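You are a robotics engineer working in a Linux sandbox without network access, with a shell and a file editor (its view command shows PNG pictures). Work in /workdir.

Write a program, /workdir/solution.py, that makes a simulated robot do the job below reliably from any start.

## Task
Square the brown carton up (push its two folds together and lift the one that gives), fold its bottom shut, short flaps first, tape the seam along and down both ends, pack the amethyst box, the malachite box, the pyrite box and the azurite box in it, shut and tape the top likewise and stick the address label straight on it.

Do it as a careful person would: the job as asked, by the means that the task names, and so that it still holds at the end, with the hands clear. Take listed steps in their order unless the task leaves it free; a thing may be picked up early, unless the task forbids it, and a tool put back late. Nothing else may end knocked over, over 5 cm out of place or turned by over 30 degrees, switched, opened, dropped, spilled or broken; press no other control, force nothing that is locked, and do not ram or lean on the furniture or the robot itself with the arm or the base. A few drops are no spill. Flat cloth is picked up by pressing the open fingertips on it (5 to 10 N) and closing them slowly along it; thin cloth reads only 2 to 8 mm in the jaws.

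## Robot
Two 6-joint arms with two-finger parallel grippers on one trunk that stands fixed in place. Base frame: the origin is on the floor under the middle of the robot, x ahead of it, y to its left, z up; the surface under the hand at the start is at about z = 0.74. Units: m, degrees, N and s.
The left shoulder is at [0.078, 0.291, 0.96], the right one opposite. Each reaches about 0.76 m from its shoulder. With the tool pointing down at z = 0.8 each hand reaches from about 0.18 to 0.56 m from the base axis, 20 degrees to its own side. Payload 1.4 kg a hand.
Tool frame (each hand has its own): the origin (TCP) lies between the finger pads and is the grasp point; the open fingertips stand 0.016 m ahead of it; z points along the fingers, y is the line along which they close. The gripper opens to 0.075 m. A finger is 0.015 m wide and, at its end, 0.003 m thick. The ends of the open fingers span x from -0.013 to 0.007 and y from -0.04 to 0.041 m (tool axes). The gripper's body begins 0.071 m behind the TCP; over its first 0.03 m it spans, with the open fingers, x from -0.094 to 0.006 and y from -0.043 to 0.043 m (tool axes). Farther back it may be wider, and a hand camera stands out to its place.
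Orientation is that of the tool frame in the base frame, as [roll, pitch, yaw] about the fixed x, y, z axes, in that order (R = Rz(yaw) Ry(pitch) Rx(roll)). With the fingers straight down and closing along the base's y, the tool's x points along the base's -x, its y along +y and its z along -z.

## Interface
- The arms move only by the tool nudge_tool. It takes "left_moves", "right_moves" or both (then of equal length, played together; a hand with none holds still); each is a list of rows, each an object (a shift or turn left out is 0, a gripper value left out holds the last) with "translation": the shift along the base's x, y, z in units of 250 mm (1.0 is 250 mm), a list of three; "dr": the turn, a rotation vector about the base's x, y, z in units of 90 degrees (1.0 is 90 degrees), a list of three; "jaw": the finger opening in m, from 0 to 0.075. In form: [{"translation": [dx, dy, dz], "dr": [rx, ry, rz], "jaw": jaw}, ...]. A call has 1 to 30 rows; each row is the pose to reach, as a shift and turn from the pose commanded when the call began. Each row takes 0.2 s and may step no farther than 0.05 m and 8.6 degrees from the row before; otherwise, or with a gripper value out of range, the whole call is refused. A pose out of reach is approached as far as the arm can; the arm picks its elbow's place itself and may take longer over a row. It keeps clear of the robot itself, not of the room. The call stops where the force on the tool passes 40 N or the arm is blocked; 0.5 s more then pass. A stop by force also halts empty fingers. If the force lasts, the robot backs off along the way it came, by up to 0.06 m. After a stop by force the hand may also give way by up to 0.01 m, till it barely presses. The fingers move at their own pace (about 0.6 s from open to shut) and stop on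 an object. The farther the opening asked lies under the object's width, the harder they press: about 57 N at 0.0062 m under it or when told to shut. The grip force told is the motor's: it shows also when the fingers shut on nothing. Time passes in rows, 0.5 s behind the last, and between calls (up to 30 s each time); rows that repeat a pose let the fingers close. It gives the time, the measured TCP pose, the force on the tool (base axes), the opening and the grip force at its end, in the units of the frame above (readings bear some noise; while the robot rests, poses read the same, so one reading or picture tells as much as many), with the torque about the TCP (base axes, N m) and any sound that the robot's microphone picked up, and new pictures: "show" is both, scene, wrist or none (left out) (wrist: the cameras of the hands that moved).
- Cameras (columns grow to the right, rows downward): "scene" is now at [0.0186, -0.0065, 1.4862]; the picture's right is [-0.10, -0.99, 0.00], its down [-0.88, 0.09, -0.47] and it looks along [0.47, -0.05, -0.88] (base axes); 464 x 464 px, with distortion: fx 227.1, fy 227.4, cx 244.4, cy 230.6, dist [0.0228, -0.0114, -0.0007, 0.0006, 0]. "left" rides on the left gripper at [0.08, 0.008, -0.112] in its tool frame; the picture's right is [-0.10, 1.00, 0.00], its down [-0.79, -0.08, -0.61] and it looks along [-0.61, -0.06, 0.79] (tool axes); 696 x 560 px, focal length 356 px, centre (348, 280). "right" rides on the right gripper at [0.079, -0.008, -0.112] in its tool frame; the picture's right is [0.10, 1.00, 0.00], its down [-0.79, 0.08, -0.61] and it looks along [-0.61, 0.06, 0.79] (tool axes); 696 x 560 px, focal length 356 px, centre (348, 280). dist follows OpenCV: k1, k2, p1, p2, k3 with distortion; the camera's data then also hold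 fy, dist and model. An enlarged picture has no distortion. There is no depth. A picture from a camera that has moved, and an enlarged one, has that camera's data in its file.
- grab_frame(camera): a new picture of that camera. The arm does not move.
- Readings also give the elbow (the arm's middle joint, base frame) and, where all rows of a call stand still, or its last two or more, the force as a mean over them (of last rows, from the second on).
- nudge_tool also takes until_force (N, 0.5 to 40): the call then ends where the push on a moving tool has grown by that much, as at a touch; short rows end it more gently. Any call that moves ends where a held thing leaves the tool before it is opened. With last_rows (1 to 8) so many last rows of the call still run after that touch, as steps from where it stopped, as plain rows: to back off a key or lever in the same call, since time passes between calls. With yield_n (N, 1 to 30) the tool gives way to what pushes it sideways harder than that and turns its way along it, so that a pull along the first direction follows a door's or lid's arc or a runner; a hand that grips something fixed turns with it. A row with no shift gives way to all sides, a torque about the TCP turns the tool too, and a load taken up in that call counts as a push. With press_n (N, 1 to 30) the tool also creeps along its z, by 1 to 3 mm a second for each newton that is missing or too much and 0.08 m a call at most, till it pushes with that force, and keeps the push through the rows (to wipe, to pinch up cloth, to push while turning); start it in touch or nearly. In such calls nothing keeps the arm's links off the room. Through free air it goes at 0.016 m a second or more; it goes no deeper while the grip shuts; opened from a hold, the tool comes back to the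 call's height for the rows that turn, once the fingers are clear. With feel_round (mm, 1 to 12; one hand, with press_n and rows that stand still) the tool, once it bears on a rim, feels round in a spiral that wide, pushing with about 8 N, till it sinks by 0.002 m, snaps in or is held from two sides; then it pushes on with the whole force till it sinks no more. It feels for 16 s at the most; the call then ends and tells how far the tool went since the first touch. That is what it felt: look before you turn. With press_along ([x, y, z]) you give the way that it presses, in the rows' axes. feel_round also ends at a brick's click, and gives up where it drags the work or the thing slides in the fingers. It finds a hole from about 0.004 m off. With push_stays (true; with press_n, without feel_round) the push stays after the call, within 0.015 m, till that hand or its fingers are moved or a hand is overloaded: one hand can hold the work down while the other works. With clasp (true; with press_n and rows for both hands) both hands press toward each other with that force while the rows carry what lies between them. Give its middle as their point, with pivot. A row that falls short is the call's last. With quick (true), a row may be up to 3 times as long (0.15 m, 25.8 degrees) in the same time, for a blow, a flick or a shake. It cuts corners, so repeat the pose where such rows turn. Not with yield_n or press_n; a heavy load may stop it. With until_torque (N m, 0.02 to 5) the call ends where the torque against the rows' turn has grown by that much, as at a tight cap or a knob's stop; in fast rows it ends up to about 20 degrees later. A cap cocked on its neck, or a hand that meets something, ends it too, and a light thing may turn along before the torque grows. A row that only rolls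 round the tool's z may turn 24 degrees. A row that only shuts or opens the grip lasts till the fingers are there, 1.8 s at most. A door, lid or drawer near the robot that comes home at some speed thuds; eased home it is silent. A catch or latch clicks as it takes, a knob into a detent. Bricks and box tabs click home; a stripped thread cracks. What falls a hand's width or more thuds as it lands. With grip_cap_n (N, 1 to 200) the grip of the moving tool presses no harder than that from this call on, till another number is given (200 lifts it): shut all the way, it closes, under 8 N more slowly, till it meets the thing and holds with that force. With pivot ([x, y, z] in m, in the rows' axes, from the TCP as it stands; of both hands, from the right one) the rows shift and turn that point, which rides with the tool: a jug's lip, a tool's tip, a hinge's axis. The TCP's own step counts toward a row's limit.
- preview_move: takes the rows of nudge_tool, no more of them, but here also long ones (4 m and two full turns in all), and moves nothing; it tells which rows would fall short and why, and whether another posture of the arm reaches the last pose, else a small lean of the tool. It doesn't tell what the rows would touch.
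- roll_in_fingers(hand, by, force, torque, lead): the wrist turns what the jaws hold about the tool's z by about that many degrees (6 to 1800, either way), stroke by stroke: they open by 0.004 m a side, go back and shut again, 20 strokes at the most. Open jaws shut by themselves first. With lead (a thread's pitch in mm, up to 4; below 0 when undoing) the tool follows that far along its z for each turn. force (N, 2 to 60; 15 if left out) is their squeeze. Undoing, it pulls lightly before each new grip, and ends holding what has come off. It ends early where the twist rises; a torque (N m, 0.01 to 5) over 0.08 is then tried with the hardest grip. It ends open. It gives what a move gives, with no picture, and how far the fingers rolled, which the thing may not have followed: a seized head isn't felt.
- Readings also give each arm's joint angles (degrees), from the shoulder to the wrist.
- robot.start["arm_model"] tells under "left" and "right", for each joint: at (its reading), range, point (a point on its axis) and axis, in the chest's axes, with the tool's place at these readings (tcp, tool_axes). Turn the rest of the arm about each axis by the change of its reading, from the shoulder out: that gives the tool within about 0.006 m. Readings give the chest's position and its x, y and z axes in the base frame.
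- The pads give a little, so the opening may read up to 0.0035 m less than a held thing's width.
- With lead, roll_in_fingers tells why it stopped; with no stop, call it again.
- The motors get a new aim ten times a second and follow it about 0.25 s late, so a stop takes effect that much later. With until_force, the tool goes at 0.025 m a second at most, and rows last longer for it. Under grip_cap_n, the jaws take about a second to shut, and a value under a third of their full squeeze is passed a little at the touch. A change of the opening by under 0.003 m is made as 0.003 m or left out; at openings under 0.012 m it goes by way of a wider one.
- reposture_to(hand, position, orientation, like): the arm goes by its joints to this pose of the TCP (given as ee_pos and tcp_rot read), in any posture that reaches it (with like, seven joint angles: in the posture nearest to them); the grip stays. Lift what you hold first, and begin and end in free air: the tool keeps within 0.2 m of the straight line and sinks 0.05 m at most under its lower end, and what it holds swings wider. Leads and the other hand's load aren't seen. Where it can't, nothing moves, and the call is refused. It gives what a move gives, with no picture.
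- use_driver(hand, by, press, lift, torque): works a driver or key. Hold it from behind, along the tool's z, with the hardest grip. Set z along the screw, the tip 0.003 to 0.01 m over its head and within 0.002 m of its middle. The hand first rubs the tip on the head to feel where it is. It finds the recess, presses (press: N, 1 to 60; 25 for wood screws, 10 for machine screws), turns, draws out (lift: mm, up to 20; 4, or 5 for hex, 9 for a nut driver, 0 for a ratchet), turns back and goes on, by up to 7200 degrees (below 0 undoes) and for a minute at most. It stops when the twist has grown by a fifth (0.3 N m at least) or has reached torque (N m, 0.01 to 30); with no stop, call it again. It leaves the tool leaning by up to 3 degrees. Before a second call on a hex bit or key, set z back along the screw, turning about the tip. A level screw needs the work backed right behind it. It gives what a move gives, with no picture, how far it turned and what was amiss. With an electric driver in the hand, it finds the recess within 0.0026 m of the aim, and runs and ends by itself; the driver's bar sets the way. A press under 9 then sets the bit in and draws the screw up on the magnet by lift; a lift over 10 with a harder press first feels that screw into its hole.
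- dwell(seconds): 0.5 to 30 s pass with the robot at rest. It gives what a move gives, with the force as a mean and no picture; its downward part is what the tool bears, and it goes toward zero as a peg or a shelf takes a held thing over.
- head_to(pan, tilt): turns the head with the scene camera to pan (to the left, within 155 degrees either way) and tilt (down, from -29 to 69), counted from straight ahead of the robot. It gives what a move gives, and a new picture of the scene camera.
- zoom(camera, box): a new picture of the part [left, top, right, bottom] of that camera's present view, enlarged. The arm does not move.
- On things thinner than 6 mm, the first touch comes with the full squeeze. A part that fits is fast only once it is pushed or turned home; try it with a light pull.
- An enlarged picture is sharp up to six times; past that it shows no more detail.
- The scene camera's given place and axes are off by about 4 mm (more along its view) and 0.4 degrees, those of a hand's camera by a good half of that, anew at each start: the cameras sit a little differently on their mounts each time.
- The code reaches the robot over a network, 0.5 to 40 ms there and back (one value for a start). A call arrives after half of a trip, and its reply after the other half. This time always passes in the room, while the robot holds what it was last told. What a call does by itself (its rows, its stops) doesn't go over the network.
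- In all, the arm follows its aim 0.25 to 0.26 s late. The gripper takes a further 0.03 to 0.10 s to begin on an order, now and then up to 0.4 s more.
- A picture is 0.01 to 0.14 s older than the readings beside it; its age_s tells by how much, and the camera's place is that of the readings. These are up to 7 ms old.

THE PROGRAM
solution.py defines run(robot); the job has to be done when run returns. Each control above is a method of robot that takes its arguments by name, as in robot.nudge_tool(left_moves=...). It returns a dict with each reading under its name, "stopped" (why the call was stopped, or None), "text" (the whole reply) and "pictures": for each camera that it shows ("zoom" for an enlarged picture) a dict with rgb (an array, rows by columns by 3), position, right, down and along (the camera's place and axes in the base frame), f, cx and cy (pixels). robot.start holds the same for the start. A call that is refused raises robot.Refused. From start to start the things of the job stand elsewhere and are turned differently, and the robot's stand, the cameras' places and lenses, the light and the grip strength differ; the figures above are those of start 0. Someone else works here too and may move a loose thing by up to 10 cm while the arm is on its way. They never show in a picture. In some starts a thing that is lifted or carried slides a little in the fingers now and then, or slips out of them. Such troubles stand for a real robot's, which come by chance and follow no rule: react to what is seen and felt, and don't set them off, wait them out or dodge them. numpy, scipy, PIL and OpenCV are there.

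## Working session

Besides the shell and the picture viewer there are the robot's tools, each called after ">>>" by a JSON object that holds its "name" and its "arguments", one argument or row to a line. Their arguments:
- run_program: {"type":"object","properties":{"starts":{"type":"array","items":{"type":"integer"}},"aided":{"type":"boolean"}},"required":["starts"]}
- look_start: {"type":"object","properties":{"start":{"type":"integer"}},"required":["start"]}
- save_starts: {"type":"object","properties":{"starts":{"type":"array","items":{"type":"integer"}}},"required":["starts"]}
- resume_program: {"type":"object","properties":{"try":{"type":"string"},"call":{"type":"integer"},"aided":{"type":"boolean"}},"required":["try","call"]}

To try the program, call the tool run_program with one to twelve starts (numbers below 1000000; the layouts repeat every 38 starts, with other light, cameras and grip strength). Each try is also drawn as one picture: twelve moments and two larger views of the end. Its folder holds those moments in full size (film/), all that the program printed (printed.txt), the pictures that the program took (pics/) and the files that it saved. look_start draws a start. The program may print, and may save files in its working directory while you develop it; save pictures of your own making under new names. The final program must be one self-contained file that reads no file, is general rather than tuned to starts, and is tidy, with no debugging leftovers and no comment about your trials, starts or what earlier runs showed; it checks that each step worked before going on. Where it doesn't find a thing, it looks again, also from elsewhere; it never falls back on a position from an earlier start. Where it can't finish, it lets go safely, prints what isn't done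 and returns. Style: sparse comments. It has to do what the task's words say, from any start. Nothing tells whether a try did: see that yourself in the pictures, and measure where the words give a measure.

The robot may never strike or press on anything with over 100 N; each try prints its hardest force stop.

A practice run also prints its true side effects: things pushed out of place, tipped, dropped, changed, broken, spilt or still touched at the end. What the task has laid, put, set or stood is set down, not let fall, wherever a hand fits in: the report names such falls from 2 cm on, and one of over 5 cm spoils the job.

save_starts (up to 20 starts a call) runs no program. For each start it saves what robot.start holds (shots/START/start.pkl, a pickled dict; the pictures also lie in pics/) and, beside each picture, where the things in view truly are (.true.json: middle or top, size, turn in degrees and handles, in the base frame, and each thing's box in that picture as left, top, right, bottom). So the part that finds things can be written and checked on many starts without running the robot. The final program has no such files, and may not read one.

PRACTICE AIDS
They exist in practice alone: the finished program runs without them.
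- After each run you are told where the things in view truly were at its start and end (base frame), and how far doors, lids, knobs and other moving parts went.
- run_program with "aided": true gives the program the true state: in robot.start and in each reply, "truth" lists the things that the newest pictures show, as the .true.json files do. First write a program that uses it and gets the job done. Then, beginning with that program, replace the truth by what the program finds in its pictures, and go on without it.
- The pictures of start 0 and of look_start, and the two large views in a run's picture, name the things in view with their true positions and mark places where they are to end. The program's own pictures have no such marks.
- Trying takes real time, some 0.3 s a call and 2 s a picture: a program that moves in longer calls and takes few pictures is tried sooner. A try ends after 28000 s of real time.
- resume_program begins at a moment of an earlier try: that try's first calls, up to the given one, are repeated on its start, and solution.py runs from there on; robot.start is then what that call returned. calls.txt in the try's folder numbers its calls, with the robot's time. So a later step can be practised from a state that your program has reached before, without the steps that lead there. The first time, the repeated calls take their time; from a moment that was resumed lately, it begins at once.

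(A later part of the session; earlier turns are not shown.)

```bash
cd /workdir && cut -c1-220 runs/119_start175/log.txt | head -70; cat src/f_open.py | head -230
```

```text
== 0 survey t=0.0
  cam [1 -3] flat [352 -59] 40 False spot [370 -70] edge 0.19 gun [385 -440] 37
== 1 calibrate t=6.7
  offsets [2 -6 0] [-2 1 0]
== 2 square_up t=17.3
   take pyrite Grip(hand='left', turn=0, lean=-15, side=-10, depth=0.012) [-8 1 3] 0.8 [0 -1 -1]
   folds [330 -70] 12 4 found [336 -64] 17 -9
   folds [330 -70] 12 4 found [332 -66] 14 -2
   folds [330 -70] 12 4 found [332 -66] 14 -3
   folds [330 -70] 12 4 found [332 -66] 14 -3
  TROUBLE: there is no room to open the carton
   folds [330 -70] 12 4 found [332 -66] 14 -3
   folds [330 -70] 12 4 found [332 -66] 14 -3
   folds [330 -70] 12 4 found [332 -66] 14 -3
   folds [330 -70] 12 4 found [332 -66] 14 -3
   folds [330 -70] 12 4 found [332 -66] 14 -3
  TROUBLE: there is no room to open the carton
   folds [330 -70] 12 4 found [332 -66] 14 -3
   folds [330 -70] 12 4 found [332 -66] 14 -3
   folds [330 -70] 12 4 found [332 -66] 14 -3
   folds [330 -70] 12 4 found [332 -66] 14 -2
   folds [330 -70] 12 4 found [332 -66] 14 -3
  TROUBLE: there is no room to open the carton
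   folds [330 -70] 12 4 found [332 -66] 14 -3
   folds [330 -70] 12 4 found [332 -66] 14 -3
   folds [330 -70] 12 4 found [332 -66] 14 -3
   folds [330 -70] 12 4 found [332 -66] 14 -3
   folds [330 -70] 12 4 found [330 -67] 15 -9
  TROUBLE: there is no room to open the carton
   folds [330 -70] 12 4 found [332 -66] 14 -3
   folds [330 -70] 12 4 found [332 -66] 14 -3
   folds [330 -70] 12 4 found [332 -66] 14 -3
   folds [330 -70] 12 4 found [332 -66] 14 -3
   folds [330 -70] 12 4 found [332 -66] 14 -3
  TROUBLE: there is no room to open the carton
   folds [330 -70] 12 4 found [330 -67] 15 -8
   folds [330 -70] 12 4 found [332 -66] 14 -3
   folds [330 -70] 12 4 found [332 -66] 14 -3
   folds [330 -70] 12 4 found [332 -66] 14 -3
   folds [330 -70] 12 4 found [332 -66] 14 -3
  TROUBLE: there is no room to open the carton
   folds [330 -70] 12 4 found [330 -67] 15 -7
   folds [330 -70] 12 4 found [332 -66] 14 -2
   folds [330 -70] 12 4 found [332 -66] 14 -3
   folds [330 -70] 12 4 found [332 -66] 14 -3
   folds [330 -70] 12 4 found [332 -66] 14 -3
  TROUBLE: there is no room to open the carton
   folds [330 -70] 12 4 found [332 -66] 14 -3
   folds [330 -70] 12 4 found [332 -66] 14 -2
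   folds [330 -70] 12 4 found [332 -66] 14 -3
   folds [330 -70] 12 4 found [332 -66] 14 -3
   folds [330 -70] 12 4 found [332 -66] 14 -3
  TROUBLE: there is no room to open the carton
FAILED Trouble('gave up')
C[332 -70 746] y-76 t0 W? B?/?/?/0 T?/?/?/?


# ------------------------------------------------------ opening the carton

class Folds:
    """Fingertips at both folds of the flat carton.

    It only gives to a push between its two layers. At the fold that stays, closed tips on the table meet that
    height; at the other, the hand leans with its fingers a little apart, one on the table and one at the fold.
    """
    JAW = 0.012

    def __init__(self, bot, carton, along, lean=26):
        self.bot, self.carton, self.along, self.lean = bot, carton, along, lean
        self.stay, self.lift = ('right', 'left') if carton.turned else ('left', 'right')
        self.side = SIDE[self.stay]
        self.across = carton.right * self.side
        self.foot = carton.place((along, 0, TABLE)) - self.across * 0.175
        self.at = {self.stay: vec(-0.003, -0.003 * self.side, 0.016), self.lift: vec(-0.003, (self.JAW / 2 + 0.003) * self.side, 0.016)}
        self.floor = {self.stay: 0.003, self.lift: 0.008}

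    def points(self, angle, out=0.0):
        fold = self.foot + self.across * (0.21 + 0.14 * cos(angle) + out) + UP * 0.14 * sin(angle)
        return {self.stay: self.foot - self.across * out + UP * self.floor[self.stay], self.lift: fold + UP * self.floor[self.lift]}

    def pose(self, hand, P, side, force):
        return self.bot.pose(hand, P, down(self.carton.yaw, 0, -side * SIDE[hand]), self.JAW * (hand == self.lift), self.at[hand], force)

    def goal(self, angle, force=0.0, out=0.0, up=0.0, bear=0.0):
        P = self.points(angle, out)
        push = unit(P[self.stay] - P[self.lift]) * force - UP * bear * 0.6 * (angle == 0)
        return {self.stay: self.pose(self.stay, P[self.stay] + UP * up, np.interp(angle, (30, 80), (26, 34)), self.across * force - UP * bear),
                self.lift: self.pose(self.lift, P[self.lift] + UP * up, self.lean, push)}

    def corner(self, angle, force, up=0.0):
        """The lifting hand alone, bearing down on its fold once that is past square."""
        push = -(UP + self.across * 0.35 * (angle < 125)) * force
        return {self.lift: self.pose(self.lift, self.points(angle)[self.lift] + UP * up, np.interp(angle, (92, 125), (self.lean, 12)), push)}

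    def span(self):
        return np.linalg.norm(self.bot.point('left', self.at['left']) - self.bot.point('right', self.at['right']))

    def reach(self):
        return least_room(self.goal(0, out=0.02, up=0.04), self.goal(0, 8, bear=5), self.goal(6, 21, bear=5), self.goal(92, 4),
                          self.goal(92, out=0.025, up=0.02), self.corner(120, 6), self.corner(138, 6))


def between(a, b, t):
    return replace(a, centre=a.centre + (b.centre - a.centre) * t, yaw=a.yaw + (b.yaw - a.yaw) * t)


def opened(flat):
    return replace(flat, centre=flat.centre + flat.right * (0.07 if flat.turned else -0.07), stance='lying')


def plan_folds(job, stand):
    """Where the flat is best opened, and the balls that fill the room which this takes; the gun may go to this stand."""
    bot, flat = job.bot, job.carton
    side = -1 if flat.turned else 1
    ideal = job.spot + vec(0.02, -0.03 - 0.07 * side, 0)
    rim = dots(rectangle(0.118, 0.177, TABLE + 0.005), 0.025)[0]
    leaning = np.array([(x, (0.18 + d) * side, TABLE + d) for x in np.linspace(-0.118, 0.118, 9) for d in (0.015, 0.033, 0.055, 0.075)])

    def rate(there, along):
        folds = Folds(bot, there, along)
        clasp = Clasp(opened(there).middle, there.yaw, -22 if there.centre[0] < 0.36 else -10).goal(bot, out=0.025, up=0.03)
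        card = np.vstack([between(flat, there, t).place(rim) for t in (0.35, 0.7, 1)] + [there.place(leaning)])
        middles, radii = bot.sweep(folds.goal(0, out=0.02))
        balls = np.vstack([middles, card]), np.r_[radii, np.full(len(card), -0.006)]
        reach = min(folds.reach(), least_room(clasp) + 4)
        label, gun, aside = (300 * max(0, 0.016 - gap(*balls, thing.blocks())) for thing in (job.label, job.gun, stand))
        cost = (sum(gap(*balls, box.blocks()) < 0.012 for box in job.boxes.values())
                + label + min(gun, 1.2 + aside) + 0.3 * max(0, 10 - reach) + max(0, 4 - reach)
                + 100 * max(0, job.table_from + 0.07 - min(there.centre[0], folds.foot[0] + 0.045))
                + 4 * apart(there.centre, ideal) + 0.01 * abs(there.yaw) + 3 * abs(along) + 0.4 * (there is not flat)
                + 12 * max(0, 0.36 - there.centre[0]))
        return cost, folds, balls
    places = [flat] + [replace(flat, centre=ideal + vec(x, y, 0), yaw=yaw) for x in np.arange(-0.08, 0.061, 0.02)
                       for y in np.arange(-0.1, 0.101, 0.02) for yaw in (-12, 0, 12)]
    return min((rate(there, along) for there in places for along in (-0.035, 0)), key=lambda r: r[0])[1:]


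def slide_flat(job, there, pull):
    """Closed fingertips press on the flat carton and draw it along, each with this force."""
    bot, flat = job.bot, job.carton
    spots = {h: vec(-0.03, 0.085 * s, TABLE + 0.013) for h, s in SIDE.items()}

    def on(carton, press=0.0, drag=0.0, up=0.0):
        goal = {}
        for h, s in SIDE.items():
            P, way = carton.place(spots[h]) + UP * up, there.place(spots[h]) - flat.place(spots[h])
            more = np.clip((apart(P, (0.06, 0.3 * s)) - 0.45) * 8, 0, 1)
            lean = np.interp(P[0], (0.29, 0.38), (-12, 8)) + 12 * more
            goal[h] = bot.pose(h, P, down(0, lean, -(22 + 6 * more) * s), 0, vec(0, 0, 0.016),
                               way / max(np.linalg.norm(way), 0.012) * drag - UP * press)
        return goal
    job.travel(on(flat, up=0.03))
    bot.settle(*HANDS)
    bot.go(on(flat), on(flat, 4), step=0.008)
    bot.go(*[on(between(flat, there, t), 4, pull) for t in np.linspace(0, 1, 5)], step=0.01)
    bot.go(on(there, 2), on(there), on(there, up=0.04), step=0.01)
    job.carton = there


def come_to_folds(job):
    """Makes room, slides the flat to its place and brings the hands over its folds."""
    for _ in range(5):
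        stand = gun_stand(job) if job.gun.differs(gun_stand(job), 0.035, 15) else job.gun
        folds, balls = plan_folds(job, stand)
        if gap(*balls, job.gun.blocks()) < min(0.012, gap(*balls, stand.blocks()) - 0.004):
            move_gun(job, stand)
            job.look_round()
        if clear_boxes(job, balls):
            continue
        for pull in (4, 4.5, 5.5):
            if job.carton.differs(folds.carton, 0.009, 4):
                slide_flat(job, folds.carton, pull)
            job.travel(folds.goal(0, out=0.02, up=0.06))
            job.bot.settle(*HANDS)
            job.carton, score = fit(job.look(level(job.carton.centre, 0.76), 0.55), job.carton, 0.04, 10)
            if score < 0.42 or not job.carton.differs(folds.carton, 0.011, 5):
                break
        found = Folds(job.bot, job.carton, folds.along, (26, 24, 28, 22, 27)[job.attempt % 5])
        print('   folds', mm(folds.carton.centre[:2]), round(folds.carton.yaw), round(folds.reach()), 'found', mm(job.carton.centre[:2]), round(job.carton.yaw), round(found.reach()))
        if score >= 0.42 and found.reach() > min(0, folds.reach() - 4) and job.boxes_stay():
            return found
        job.look_round()
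    raise Trouble('there is no room to open the carton')


def push_open(job):
    bot, folds = job.bot, come_to_folds(job)
    stay = folds.stay

    def give_up(why, *angles):
        bot.go(*[folds.goal(a, 6, bear=2) for a in angles], folds.goal(0), folds.goal(0, out=0.015), step=0.012)
        raise Trouble(why)
    bot.go(folds.goal(0, out=0.02, up=0.012), hold=1)
    bot.go(folds.goal(0, out=0.02, up=-0.008), step=0.007)
    felt = {h: bot.point(h, folds.at[h])[2] - TABLE for h in HANDS}
    if any(felt[h] > folds.floor[h] + 0.007 + 0.002 * job.attempt for h in HANDS):
        raise Trouble('something lies under the fingers')
    folds.floor = felt
    bot.go(folds.goal(0, 2, bear=2.5), folds.goal(0, 5, bear=3), folds.goal(0, 8, bear=5), step=0.008)
    flat = folds.span()
    for angle, force, bear in ((5, 14, 5), (6, 20 + min(job.attempt, 3), 5), (16, 17, 4), (30, 12, 3), (45, 8, 2)):
        if folds.span() < 0.312 - 0.0005 * angle:
            give_up('a finger slipped off its fold')
        bot.go(folds.goal(angle, force, bear=bear), step=0.012, turn=4)
    if flat - folds.span() < 0.012:
        give_up('the carton did not open', 30, 15, 0)
    bot.go(*[folds.goal(angle, force, bear=2) for angle, force in ((60, 6), (75, 5), (92, 4))], step=0.012, turn=4)
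    job.expect(opened(job.carton))

    # Leaned well past square for a while, the creases spring back to square.
    corner = folds.corner
    bot.go(corner(94, 9), step=0.01, hold=2)
    bot.go({stay: folds.goal(92, out=0.012)[stay]}, {stay: folds.goal(92, out=0.025, up=0.05)[stay]})
    job.park(stay)
    bot.go(corner(105, 8), corner(120, 6), corner(132, 6), corner(138, 6), step=0.012)
    bot.wait(10)
    bot.go(corner(125, 3), corner(110, 0, 0.002), corner(95, 0, 0.004), corner(85, 0, 0.008), corner(80, 0, 0.05), step=0.012)


def square_up(job):
    if job.carton.stance == 'flat':
        push_open(job)
    job.park()
    job.see_carton()


@dataclass(frozen=True, eq=False)
class Clasp:
    """Closed fingertips on both end walls.

    pitch turns the hands about the line between them. The right one is set off by askew and the left one
    against it, so that their push shears the carton.
    """
    point: np.ndarray
    yaw: float
    pitch: float = 0.0
    askew: tuple = (0, 0, 0)

    def goal(self, bot, force=0.0, out=0.0, up=0.0, bear=0.0):
        goal, turn = {}, rot(UP, self.yaw)
        for h, s in SIDE.items():
            P = self.point + turn @ (EY * (LENGTH / 2 + 0.0025 + out) - self.askew) * s + UP * up
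            goal[h] = bot.pose(h, P, turn @ rot(EY, self.pitch) @ down(0, 0, -32 * s), 0, vec(0, -0.003 * s, 0.015),
                               turn @ EY * -s * force + UP * bear)
        return goal

    def reach(self, bot):
        return least_room(self.goal(bot, out=0.035, up=0.03), self.goal(bot, out=0.025), self.goal(bot, 3.5))


def best_pitch(bot, *cartons):
    return max((-14, -6, -22, 2, 10), key=lambda pitch: min(8, *(Clasp(each.middle, each.yaw, pitch).reach(bot) for each in cartons)))


def take_by_ends(job, grip, force, **how):
    """Clasps the carton at a point that is counted from its middle."""
    def clasp():
        return Clasp(job.carton.middle + rot(UP, job.carton.yaw) @ grip, job.carton.yaw, **how)
    bot = job.bot
    job.hover(lambda: clasp().goal(bot, out=0.025), 0.03)
    bot.go(clasp().goal(bot, out=0.02))
    bot.settle(*HANDS)
    bot.go(clasp().goal(bot), clasp().goal(bot, force), step=0.008)
    return clasp()


def let_go(bot, clasp):
    bot.go(clasp.goal(bot), clasp.goal(bot, out=0.025), step=0.01)
    bot.go(clasp.goal(bot, out=0.035, up=0.03))


def slide(job, moved, askew=(0, 0, 0)):
    pitch = best_pitch(job.bot, job.carton, moved)
    take_by_ends(job, np.zeros(3), 3, pitch=pitch, askew=askew)
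    job.expect(moved)
    there = Clasp(moved.middle, moved.yaw, pitch, askew)
    job.bot.go(there.goal(job.bot, 3), step=0.01, turn=3)
    let_go(job.bot, there)
    job.see_carton()


@dataclass(frozen=True, eq=False)
class Raising:
    """The left hand, come aslant, on the upper flap at the near end of the lying carton, which it stands up there."""
    lying: Carton
```

View /workdir/runs/119_start175/film.png

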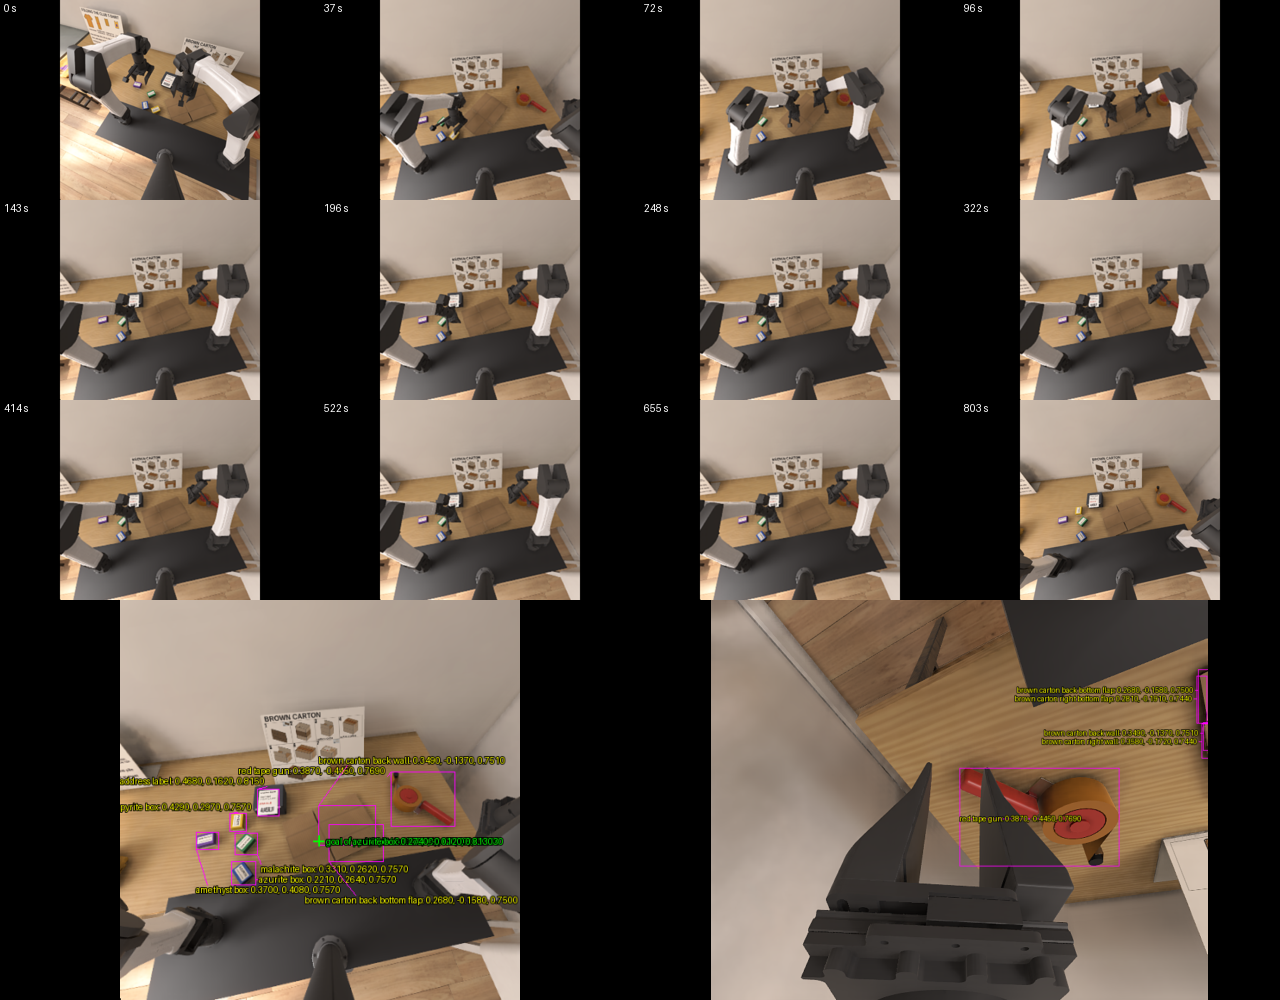

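```bash
cd /workdir && cat src/a_kin.py src/b_bot.py src/e_job.py
```

```text
"""Erects a carton, tapes its bottom, packs four boxes, tapes its top and labels it."""
import functools
import itertools
import re
from dataclasses import dataclass, replace

import cv2
import numpy as np
from scipy.ndimage import gaussian_filter1d
from scipy.optimize import minimize
from scipy.spatial.transform import Rotation

TABLE = 0.74
UP = np.array([0.0, 0.0, 1.0])
EX = np.array([1.0, 0.0, 0.0])
EY = np.array([0.0, 1.0, 0.0])


# ---------------------------------------------------------------- geometry

def vec(*a):
    return np.array(a, float)


def unit(v):
    v = np.asarray(v, float)
    return v / np.linalg.norm(v)


def cos(deg):
    return np.cos(np.radians(deg))


def sin(deg):
    return np.sin(np.radians(deg))


def rot(axis, deg):
    x, y, z = axis
    K = np.array([[0, -z, y], [z, 0, -x], [-y, x, 0]])
    return np.eye(3) + sin(deg) * K + (1 - cos(deg)) * K @ K


def rotvec(R):
    return Rotation.from_matrix(R).as_rotvec()


def from_rotvec(v):
    return Rotation.from_rotvec(v).as_matrix()


def angle_of(R):
    return np.degrees(np.linalg.norm(rotvec(R)))


def wrap(deg, period=360.0):
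    return (deg + period / 2) % period - period / 2


def heading(deg):
    return vec(cos(deg), sin(deg), 0)


def level(p, z=0.0):
    return vec(p[0], p[1], z)


def apart(p, q):
    return np.hypot(p[0] - q[0], p[1] - q[1])


def yaw_of(v):
    return np.degrees(np.arctan2(v[1], v[0]))


def frame(z, y):
    """Tool axes with the fingers along z, closing as nearly as can be along y."""
    z = unit(z)
    y = unit(y - z * (z @ y))
    return np.column_stack([np.cross(y, z), y, z])


def down(yaw=0.0, lean=0.0, side=0.0):
    """Fingers down, turned by yaw; lean swings the tips ahead, side swings them to the left."""
    return rot(UP, yaw) @ rot(EX, side) @ rot(EY, -lean) @ np.diag([-1.0, 1.0, -1.0])


# -------------------------------------------------------------- kinematics

UPPER, FORE, FORE_BEND, WRIST, TOOL_Z, TOOL_X = 0.264, 0.2522, 13.76, 0.0741, 0.1662, 0.044
LIMITS = np.array([[-148, 173], [-88, 118], [2, 175], [-88, 88], [2, 178], [-118, 118]], float)
SIDE = {'left': 1.0, 'right': -1.0}


def links(hand, q):
    """Shoulder, elbow, wrist, wrist centre, TCP and tool axes at six joint angles."""
    s = SIDE[hand]
    A = rot(UP, -s * q[0])
    shoulder = vec(0.06, 0.3 * s, 0.96) + A @ vec(0.02, 0, 0)
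    elbow = shoulder + A @ rot(EY, q[1]) @ UP * UPPER
    wrist = elbow + A @ rot(EY, q[1] + q[2] - FORE_BEND) @ UP * FORE
    B = A @ rot(EY, q[1] + q[2] + q[3])
    centre = wrist + B @ UP * WRIST
    R = B @ rot(EX, -s * (q[4] - 90)) @ rot(UP, -s * q[5])
    return shoulder, elbow, wrist, centre, centre + R @ vec(TOOL_X, 0, TOOL_Z), R


def joints(hand, p, R):
    """Joint angles for a tool pose and how many degrees they keep from their ends (below 0: out of reach)."""
    s = SIDE[hand]
    w = p - R @ vec(TOOL_X, 0, TOOL_Z) - vec(0.06, 0.3 * s, 0.96)
    az = np.arctan2(w[1], w[0])
    c, n = np.cos(az), np.sin(az)
    M = np.array([[c, n, 0], [-n, c, 0], [0, 0, 1]]) @ R
    pitch = np.arctan2(M[0, 2], M[2, 2])
    if pitch < -np.pi / 2:
        pitch += 2 * np.pi
    swing = np.arcsin(np.clip(M[1, 2], -1, 1))
    roll = np.arctan2(M[1, 0], M[1, 1])
    r = np.hypot(w[0], w[1]) - 0.02 - WRIST * np.sin(pitch)
    h = w[2] - WRIST * np.cos(pitch)
    d = np.hypot(r, h)
    bend = np.arccos(np.clip((d * d - UPPER ** 2 - FORE ** 2) / (2 * UPPER * FORE), -1, 1))
    q1 = np.degrees(np.arctan2(r, h) - np.arctan2(FORE * np.sin(bend), UPPER + FORE * np.cos(bend)))
    q2 = np.degrees(bend) + FORE_BEND
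    q = vec(-s * np.degrees(az), q1, q2, np.degrees(pitch) - q1 - q2, 90 + s * np.degrees(swing), -s * np.degrees(roll))
    return q, min((q - LIMITS[:, 0]).min(), (LIMITS[:, 1] - q).min(), (UPPER + FORE - 0.004 - d) * 1000)


def jacobian(hand, q):
    """Shift and turn of the tool for each radian of each joint."""
    p, R = links(hand, q)[4:]
    cols = []
    for k in range(6):
        p1, R1 = links(hand, q + 0.01 * np.eye(6)[k])[4:]
        cols.append(np.r_[p1 - p, rotvec(R1 @ R.T)] / np.radians(0.01))
    return np.array(cols).T


STIFFNESS = vec(80, 80, 80, 10, 10, 10)


def loaded(hand, p, R, force, torque=None):
    """The aim at which the soft joints hold the pose while the tool gives this force (at the fingertips if no torque)."""
    q = joints(hand, p, R)[0]
    if torque is None:
        torque = np.cross(R @ vec(0, 0, 0.012), force)
    return links(hand, q + np.degrees(jacobian(hand, q).T @ np.r_[force, torque] / STIFFNESS))[4:]


# ------------------------------------------------------------------ motion

HANDS = ('left', 'right')
TIP = vec(-0.003, 0, 0.014)
PARK = vec(-60, -15, 125, 62, 90, -30)
TABLE_TOP = block((0.6, 0, TABLE - 0.05), (1.0, 2.0, 0.1), 0)


class Trouble(Exception):
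    pass


def blend(a, b, t):
    return a[0] + (b[0] - a[0]) * t, from_rotvec(rotvec(b[1] @ a[1].T) * t) @ a[1]


def raised(pose, height):
    return (pose[0] + UP * height, *pose[1:])


def joint_path(hand, a, b, count):
    qa, qb = joints(hand, a[0], a[1])[0], joints(hand, b[0], b[1])[0]
    return [links(hand, qa + (qb - qa) * (i + 1) / count)[4:] for i in range(count)]


class Bot:
    """Absolute moves on top of nudge_tool.

    A pose is (position, axes, opening or None) as the arm reads it; a goal is a pose for each hand that moves.
    Places are given as the head's camera sees them; offset leads from those to each arm's readings.
    """

    def __init__(self, robot):
        self.robot = robot
        self.now = dict(robot.start)
        self.aim = {h: self.read(h) for h in HANDS}
        self.offset = {h: np.zeros(3) for h in HANDS}
        self.load = {h: () for h in HANDS}
        self.astray = set()

    def note(self, reply):
        self.now.update(reply)
        return reply

    def read(self, hand):
        R = Rotation.from_euler('xyz', self.now[hand + '_tcp_rot'], degrees=True).as_matrix()
        return vec(*self.now[hand + '_ee_pos']), R

    def width(self, hand):
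        return self.now[hand + '_width']

    def point(self, hand, at=TIP):
        p, R = self.read(hand)
        return p + R @ at - self.offset[hand]

    def pose(self, hand, P, R, jaw=None, at=TIP, force=None, torque=None):
        """The aim that puts the tool's point `at` on P, pushing with this force."""
        p = P + self.offset[hand] - R @ at
        return (p, R, jaw) if force is None else (*loaded(hand, p, R, force, torque), jaw)

    def shifted(self, hand, by, jaw=None):
        return self.aim[hand][0] + by, self.aim[hand][1], jaw

    def balls(self, hand, pose):
        opening = pose[2] if len(pose) > 2 and pose[2] is not None else self.width(hand)
        return arm_balls(hand, pose[0] - self.offset[hand], pose[1], opening, self.load[hand])

    def sweep(self, *goals):
        """The balls of the arms at all these goals."""
        balls = [self.balls(h, pose) for goal in goals for h, pose in goal.items()]
        return np.vstack([middles for middles, _ in balls]), np.concatenate([radii for _, radii in balls])

    def play(self, paths, slack=1.0, **options):
        """Runs equally long lists of poses, one row for each; a few rows may fall a little short."""
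        moves = {}
        for h, path in paths.items():
            p0, R0 = self.aim[h]
            moves[h + '_moves'] = [
                {'translation': ((p - p0) / 0.25).tolist(), 'dr': (rotvec(R @ R0.T) / (np.pi / 2)).tolist(),
                 **({} if jaw is None else {'jaw': float(jaw)})} for p, R, jaw in path[:30]]
        try:
            reply = self.note(self.robot.nudge_tool(**moves, **options))
        except self.robot.Refused as refusal:
            raise Trouble(f'a move was refused: {refusal}')
        why = reply['stopped'] or next((text for key, text in reply.items() if 'out of reach' in key), '')
        done = int(re.search(r'row (\d+)|$', why)[1] or 1) if why else 30
        self.aim.update({h: path[:done][-1][:2] for h, path in paths.items()})
        if reply['stopped']:
            goal, self.aim = {h: (*self.aim[h], None) for h in HANDS}, {h: self.read(h) for h in HANDS}
            lost = [h for h in HANDS if self.load[h] and h + ' hand' in why and 'left the tool' in why]
            self.load.update(dict.fromkeys(lost, ()))
            # Card that springs from the fingers ends a call as a dropped load does.
            if lost or 'left the tool' not in why:
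                raise Trouble(f'a move ended early: {why}')
            self.go({**goal, **{h: path[:done][-1] for h, path in paths.items()}})
        elif why:
            short = re.search(r'short by ([\d.]+) m and ([\d.]+)', why)
            slack -= max(float(short[1]) / 0.014, float(short[2]) / 9, 0.15) if short else 2
            hands = {h for h in paths if any(key.startswith(h + ' hand out of reach') for key in reply)}
            self.astray |= hands
            if slack < 0:
                self.aim.update({h: self.read(h) for h in hands})
                raise Trouble(f'a move fell short: {why}')
        if done < len(next(iter(paths.values()))):
            self.play({h: path[done:] for h, path in paths.items()}, slack, **options)

    def go(self, *goals, step=0.025, turn=6.0, hold=0, **options):
        """Straight lines through the goals."""
        paths = {h: [] for goal in goals for h in goal}
        last = {h: (*self.aim[h], None) for h in paths}
        for goal in goals:
            goal = {**last, **goal}
            n = max(max(np.linalg.norm(g[0] - last[h][0]) / step, angle_of(g[1] @ last[h][1].T) / turn) for h, g in goal.items())
            n = max(1, int(np.ceil(n - 1e-6)))
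            for h, g in goal.items():
                paths[h] += [(*blend(last[h], g, (i + 1) / n), g[2]) for i in range(n)]
            last = goal
        self.play({h: path + path[-1:] * hold for h, path in paths.items()}, **options)

    def grip(self, hand, opening, rows=4, **options):
        self.play({hand: [(*self.aim[hand], opening)] * rows}, **options)
        return self.width(hand)

    def wait(self, seconds):
        self.note(self.robot.dwell(seconds=seconds))

    def lag(self, hand):
        return self.read(hand)[0] - self.aim[hand][0]

    def settle(self, *hands):
        """Takes up what the hands rest off their aims, unless it is more than free air or a row that fell short explains."""
        goal = {h: (*self.aim[h], None) for h in hands
                if np.linalg.norm(self.lag(h) + UP * 0.007) < (0.045 if h in self.astray else 0.02)
                and (np.linalg.norm(self.lag(h)) > 0.0025 or angle_of(self.read(h)[1] @ self.aim[h][1].T) > 1.5)}
        self.astray -= set(hands)
        for h in goal:
            self.aim[h] = self.read(h)
        if goal:
            self.go(goal)

    def route(self, hand, goal, blocks):
        """Waypoints to a pose that keep the arm clear of the blocks."""
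        start = (*self.aim[hand], None)
        wide = max(self.width(hand), goal[2] or 0)

        def clear(pose):
            return min(gap(*self.balls(hand, (pose[0], pose[1], wide)), blocks), 0.021 + room(hand, pose) / 1000)

        def lifted(pose, height):
            shoulder = vec(0.06, 0.3 * SIDE[hand], pose[0][2])
            for inward in (0, 0.03, 0.06, 0.1):
                higher = (pose[0] + UP * height + unit(shoulder - pose[0]) * inward, pose[1], None)
                if room(hand, higher) > 3:
                    return [higher]
            return []

        need, best = min(0.025, clear(start), clear(goal)) - 0.003, None
        for a, b in ((0, 0), (0.05, 0), (0, 0.05), (0.05, 0.05), (0.1, 0.05), (0.05, 0.1), (0.1, 0.1), (0.16, 0.16), (0.22, 0.22)):
            way = (lifted(start, a) if a else []) + (lifted(goal, b) if b else []) + [goal]
            least = min(clear(p) for u, v in zip([start] + way, way) for p in joint_path(hand, u, v, 10))
            if least >= need:
                return way
            if best is None or least > best[0]:
                best = least, way
        return best[1]

    def travel(self, goal, blocks, pace=0.04):
        """Goes to a goal by the joints, which never leaves the arms' reach."""
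        paths = {}
        for h, pose in goal.items():
            last, paths[h] = self.aim[h], []
            for way in self.route(h, pose, blocks + [TABLE_TOP]):
                for count in range(1, 100):
                    leg = joint_path(h, last, way, count)
                    if all(np.linalg.norm(u[0] - v[0]) < pace and angle_of(u[1] @ v[1].T) < pace * 205
                           for u, v in zip([last] + leg, leg)):
                        break
                paths[h] += [(*p, way[2]) for p in leg]
                last = way
        count = max(map(len, paths.values()))
        self.play({h: path + path[-1:] * (count - len(path)) for h, path in paths.items()})


# --------------------------------------------------------------------- job

BOXES = ('amethyst', 'malachite', 'pyrite', 'azurite')
HEAD = (-10, 58)


class Job:
    """What is known of the things, and the ways to look at them."""

    def __init__(self, robot):
        self.robot, self.bot = robot, Bot(robot)
        self.camera = self.carton = self.label = self.gun = self.gun_home = self.gun_from = self.gun_grip = self.spot = None
        self.boxes, self.packed, self.held_box = {}, [], None
        self.others, self.label_state, self.label_side, self.label_flip = [], 'on its feeder', 0, 1
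        self.table_from = 0.0
        self.attempt = self.strips_lost = 0
        self.berth = 0  # mm of extra clearance, after something has stopped the fingers at a box

    def blocks(self, *but):
        things = [self.carton, self.label, self.gun, *self.boxes.values()]
        return [k for thing in things if thing is not None and thing not in but for k in thing.blocks()]

    def travel(self, goal, *but, pace=0.04):
        self.bot.travel(goal, self.blocks(*but), pace)

    def park(self, *hands):
        self.travel({h: (*links(h, PARK)[4:], None) for h in hands or HANDS})

    def turn_head(self, pan, tilt):
        self.camera = Picture(self.bot.note(self.robot.head_to(pan=pan, tilt=tilt))['pictures']['scene'])

    def shade(self):
        middles, radii = [], []
        for h in HANDS:
            pose = self.bot.read(h)
            shoulder, elbow = links(h, joints(h, *pose)[0])[:2]
            hand = self.bot.balls(h, pose)
            middles += [hand[0], np.linspace(shoulder, elbow, 7), np.linspace(elbow, hand[0][-7], 4)]
            radii += [hand[1] + 0.005, np.full(7, 0.062), np.linspace(0.075, 0.045, 4)]
        return np.vstack(middles), np.concatenate(radii)

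    def look(self, P, span):
        """An enlarged picture by the head's camera of so many metres round a point."""
        half = int(np.clip(self.camera.scale(P) * span / 2, 39, 230))
        u, v = (int(np.clip(c, half, 464 - half)) for c in self.camera.pixel(P))
        reply = self.bot.note(self.robot.zoom(camera='scene', box=[u - half, v - half, u + half, v + half]))
        return Picture(reply['pictures']['zoom'], self.shade())

    def look_from(self, hand):
        data = dict(self.bot.note(self.robot.grab_frame(camera=hand))['pictures'][hand])
        data['position'] = vec(*data['position']) - self.bot.offset[hand]
        fingers = np.vstack([hand_balls(self.bot.width(hand))[7:], *self.bot.load[hand]])
        p, R = self.bot.read(hand)
        return Picture(data, (p - self.bot.offset[hand] + fingers[:, :3] @ R.T, fingers[:, 3]))

    def views(self):
        """Pictures of the table by the head's camera, then with the head turned, then by the hands' of what is hidden from it."""
        yield [self.look((x, y, TABLE), 0.6) for x, y in ((0.46, 0.22), (0.45, -0.15), (0.47, -0.5))]
        pics = []
        for pan in (15, -35):
            self.turn_head(pan, 52)
            pics += [self.look((x, y, TABLE), 0.6) for x, y in ((0.3, 0.35), (0.6, 0.2), (0.6, -0.3), (0.3, -0.3))]
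        self.turn_head(*HEAD)
        yield pics
        if self.spot is not None:
            behind = self.carton.centre + vec(0.15, 0.05, 0), self.carton.centre + vec(0.15, -0.1, 0), self.label.centre + vec(0.13, 0.03, 0)
            inside = [stow_pose(self.bot, PACKING_GRIPS[0], self.carton, 1, *OVER_CARTON)] if self.carton.is_open else []
            for goal in inside + [self.vantage(level(P, 0.77)) for P in behind]:
                self.travel(goal)
                pics = [self.look_from(hand) for hand in goal]
                self.park(*goal)
                yield pics

    def vantage(self, P):
        """The goal from which a hand's camera has the best view of a place."""
        blocks, rated = self.blocks() + [TABLE_TOP], []
        for hand, yaw, lean, side, far in itertools.product(HANDS, range(-120, 121, 20), (-15, 0, 15), (-40, -20, 0, 20, 40), (0.27, 0.33)):
            R = down(yaw, lean, side)
            eye = P - R @ vec(-0.61, 0, 0.79) * far
            pose = self.bot.pose(hand, eye, R, 0.075, vec(0.08, 0, -0.112))
            safe = min(room(hand, pose), 1000 * gap(*self.bot.balls(hand, pose), blocks) - 25, 6)
            rated.append((safe + 100 * min(0.02, gap(np.linspace(P, eye, 12)[1:], 0, blocks)) + 10 * (eye[2] - P[2]) / far, {hand: pose}))
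        return max(rated, key=lambda r: r[0])[1]

    def search(self, finders, may_miss=()):
        """Runs each finder on the views till it has its thing."""
        found = {}
        for pics in self.views():
            found.update({name: finder(pics) for name, finder in finders.items() if found.get(name) is None})
            missing = [name for name, thing in found.items() if thing is None and name not in may_miss]
            if not missing:
                return found
        raise Trouble('not found: ' + ', '.join(missing))

    def find(self, name, finder, last, span):
        """Looks for a thing where it was, then with the arms out of the way, then all over the table."""
        thing = finder([self.look(level(last.centre, 0.77), span)])
        if thing is None:
            self.park()
            thing = finder([self.look(level(last.centre, 0.77), span + 0.2)]) or self.search({name: finder})[name]
        return thing

    def see_carton(self, *others, **state):
        """Finds the carton as it should be, or else as one of the other guesses; gives the picture."""
        def rated(pic, guess, wide):
            carton, score = fit_carton(pic, guess, wide)
            return carton, score * (top_agrees(pic, carton) if others else 1)
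        guess = replace(self.carton, **state)
        pic = self.look(level(guess.centre, 0.85), 0.42)
        carton, score = rated(pic, guess, False)
        if score < (0.5 if others else 0.4):
            wide = self.look(level(guess.centre, 0.85), 0.56)
            other, better = max((rated(wide, each, True) for each in (guess, *others)), key=lambda t: t[1])
            if better > score + 0.03 * (other.stance == carton.stance and not carton.differs(other, 0.01, 5)):
                pic, carton, score = wide, other, better
        if score < 0.33:
            raise Trouble('the carton is not as expected')
        self.carton, self.others = carton, []
        return pic

    def expect(self, carton, *others):
        self.carton, self.others = carton, [self.carton, *others]

    def recognise(self):
        """Finds the carton after a step that may have gone otherwise."""
        if self.carton.flaps[NEAR] > 0 and self.carton.stance != 'lying':
            self.others += [replace(self.carton, flaps=flaps) for flaps in (AJAR, SHUT) if flaps != self.carton.flaps]
        self.see_carton(*self.others)

    def boxes_stay(self):
        """Whether the boxes on the table still lie where they did, as far as they can be seen."""
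        if not self.boxes:
            return True
        pic = self.look(level(np.mean([box.centre for box in self.boxes.values()], axis=0), 0.77), 0.6)
        return all(shows_box(pic, name, box, self.carton.blocks() + self.label.blocks()) for name, box in self.boxes.items())

    def look_round(self):
        """With the arms out of the way, finds all that lies on the table, and which boxes are in the open carton."""
        self.park()
        is_open = self.carton is not None and self.carton.is_open
        pic = self.see_carton() if is_open else None
        may_miss = self.packed + [name for name in BOXES if is_open and lies_inside(pic, self.carton, name)]
        finders = {name: functools.partial(find_box, name=name) for name in BOXES if is_open or name not in self.packed}
        found = self.search({**finders, 'tape gun': find_gun, **({'label': find_label} if self.label_state == 'on its feeder' else {})}, may_miss)
        self.boxes = {name: found[name] for name in finders
                      if found[name] is not None and not (is_open and distance(found[name].centre, self.carton) < 0)}
        self.packed = [name for name in BOXES if name not in self.boxes]
        self.gun, self.label = found['tape gun'], found.get('label', self.label)
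        if self.carton is None:
            self.carton = self.search({'carton': find_flat})['carton']
        if self.carton.stance == 'flat':
            self.carton = self.find('carton', functools.partial(find_flat, last=self.carton), self.carton, 0.6)

    def hover(self, goal, height):
        """Brings the hands over a goal that depends on the carton, and looks till both agree."""
        for _ in range(3):
            before = self.carton
            self.travel({h: raised(pose, height) for h, pose in goal().items()})
            self.bot.settle(*goal())
            pic = self.see_carton()
            if not before.differs(self.carton, 0.02, 10):
                return pic
        raise Trouble('the carton does not stay put')


def survey(job):
    job.bot.travel({h: (*links(h, PARK)[4:], None) for h in HANDS}, [block((0.55, 0, TABLE), (0.7, 1.4, 0.2), 0)])
    job.turn_head(*HEAD)
    job.look_round()
    job.gun_home, job.label_side = job.gun, -1 if job.carton.turned else 1
    nearest = min(thing.centre[0] for thing in (job.carton, *job.boxes.values()))
    job.table_from = find_table_edge(job.look((0.28, 0.03, TABLE), 0.65), min(nearest - 0.01, 0.38))
    job.spot = work_spot(job)


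def calibrate(job):
    """Shows the fingertips to the head's camera, which tells how its view lies to each arm's readings."""
    bot, offsets = job.bot, {h: [] for h in HANDS}
    for x, y in ((0.0, 0.05), (0.03, 0.09), (-0.02, 0.07), (0.04, 0.04)):
        job.travel({h: bot.pose(h, job.spot + vec(x, y * s - 0.03, 0.815), down(0, 0, -35 * s), 0) for h, s in SIDE.items()})
        bot.settle(*HANDS)
        pic = job.look((bot.point('left') + bot.point('right')) / 2, 0.3)
        for h in HANDS:
            seen = find_tip(pic, bot.point(h) - UP * SAG, bot.read(h)[1][:, 2])
            if seen is not None:
                offsets[h].append(level(bot.point(h) - seen))
        if all(len(found) >= 3 for found in offsets.values()):
            break
    if not all(offsets.values()):
        raise Trouble('the fingertips are not to be seen')
    bot.offset = {h: bot.offset[h] + np.median(found, axis=0) for h, found in offsets.items()}


def distance(P, thing):
    return gap(level(P, TABLE + 0.006)[None], 0, [(c, half + UP, R) for c, half, R in thing.blocks()])


def work_spot(job):
    """Where the carton can stand and turn, within reach of both arms and with few boxes in the way."""
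    def cost(P):
        return (sum(distance(P, box) < 0.15 for box in job.boxes.values()) + 5 * abs(P[0] - 0.37) + 2 * abs(P[1] + 0.07)
                + 100 * max(0, apart(P, (0.06, 0.3)) - 0.52) + 300 * max(0, job.table_from + 0.085 - P[0])
                + 300 * max(0, 0.16 - distance(P, job.label)) + 100 * max(0, 0.15 - distance(P, job.gun)))
    return min((vec(x, y, 0) for x in np.arange(0.34, 0.475, 0.01) for y in np.arange(-0.17, 0.005, 0.01)), key=cost)
```

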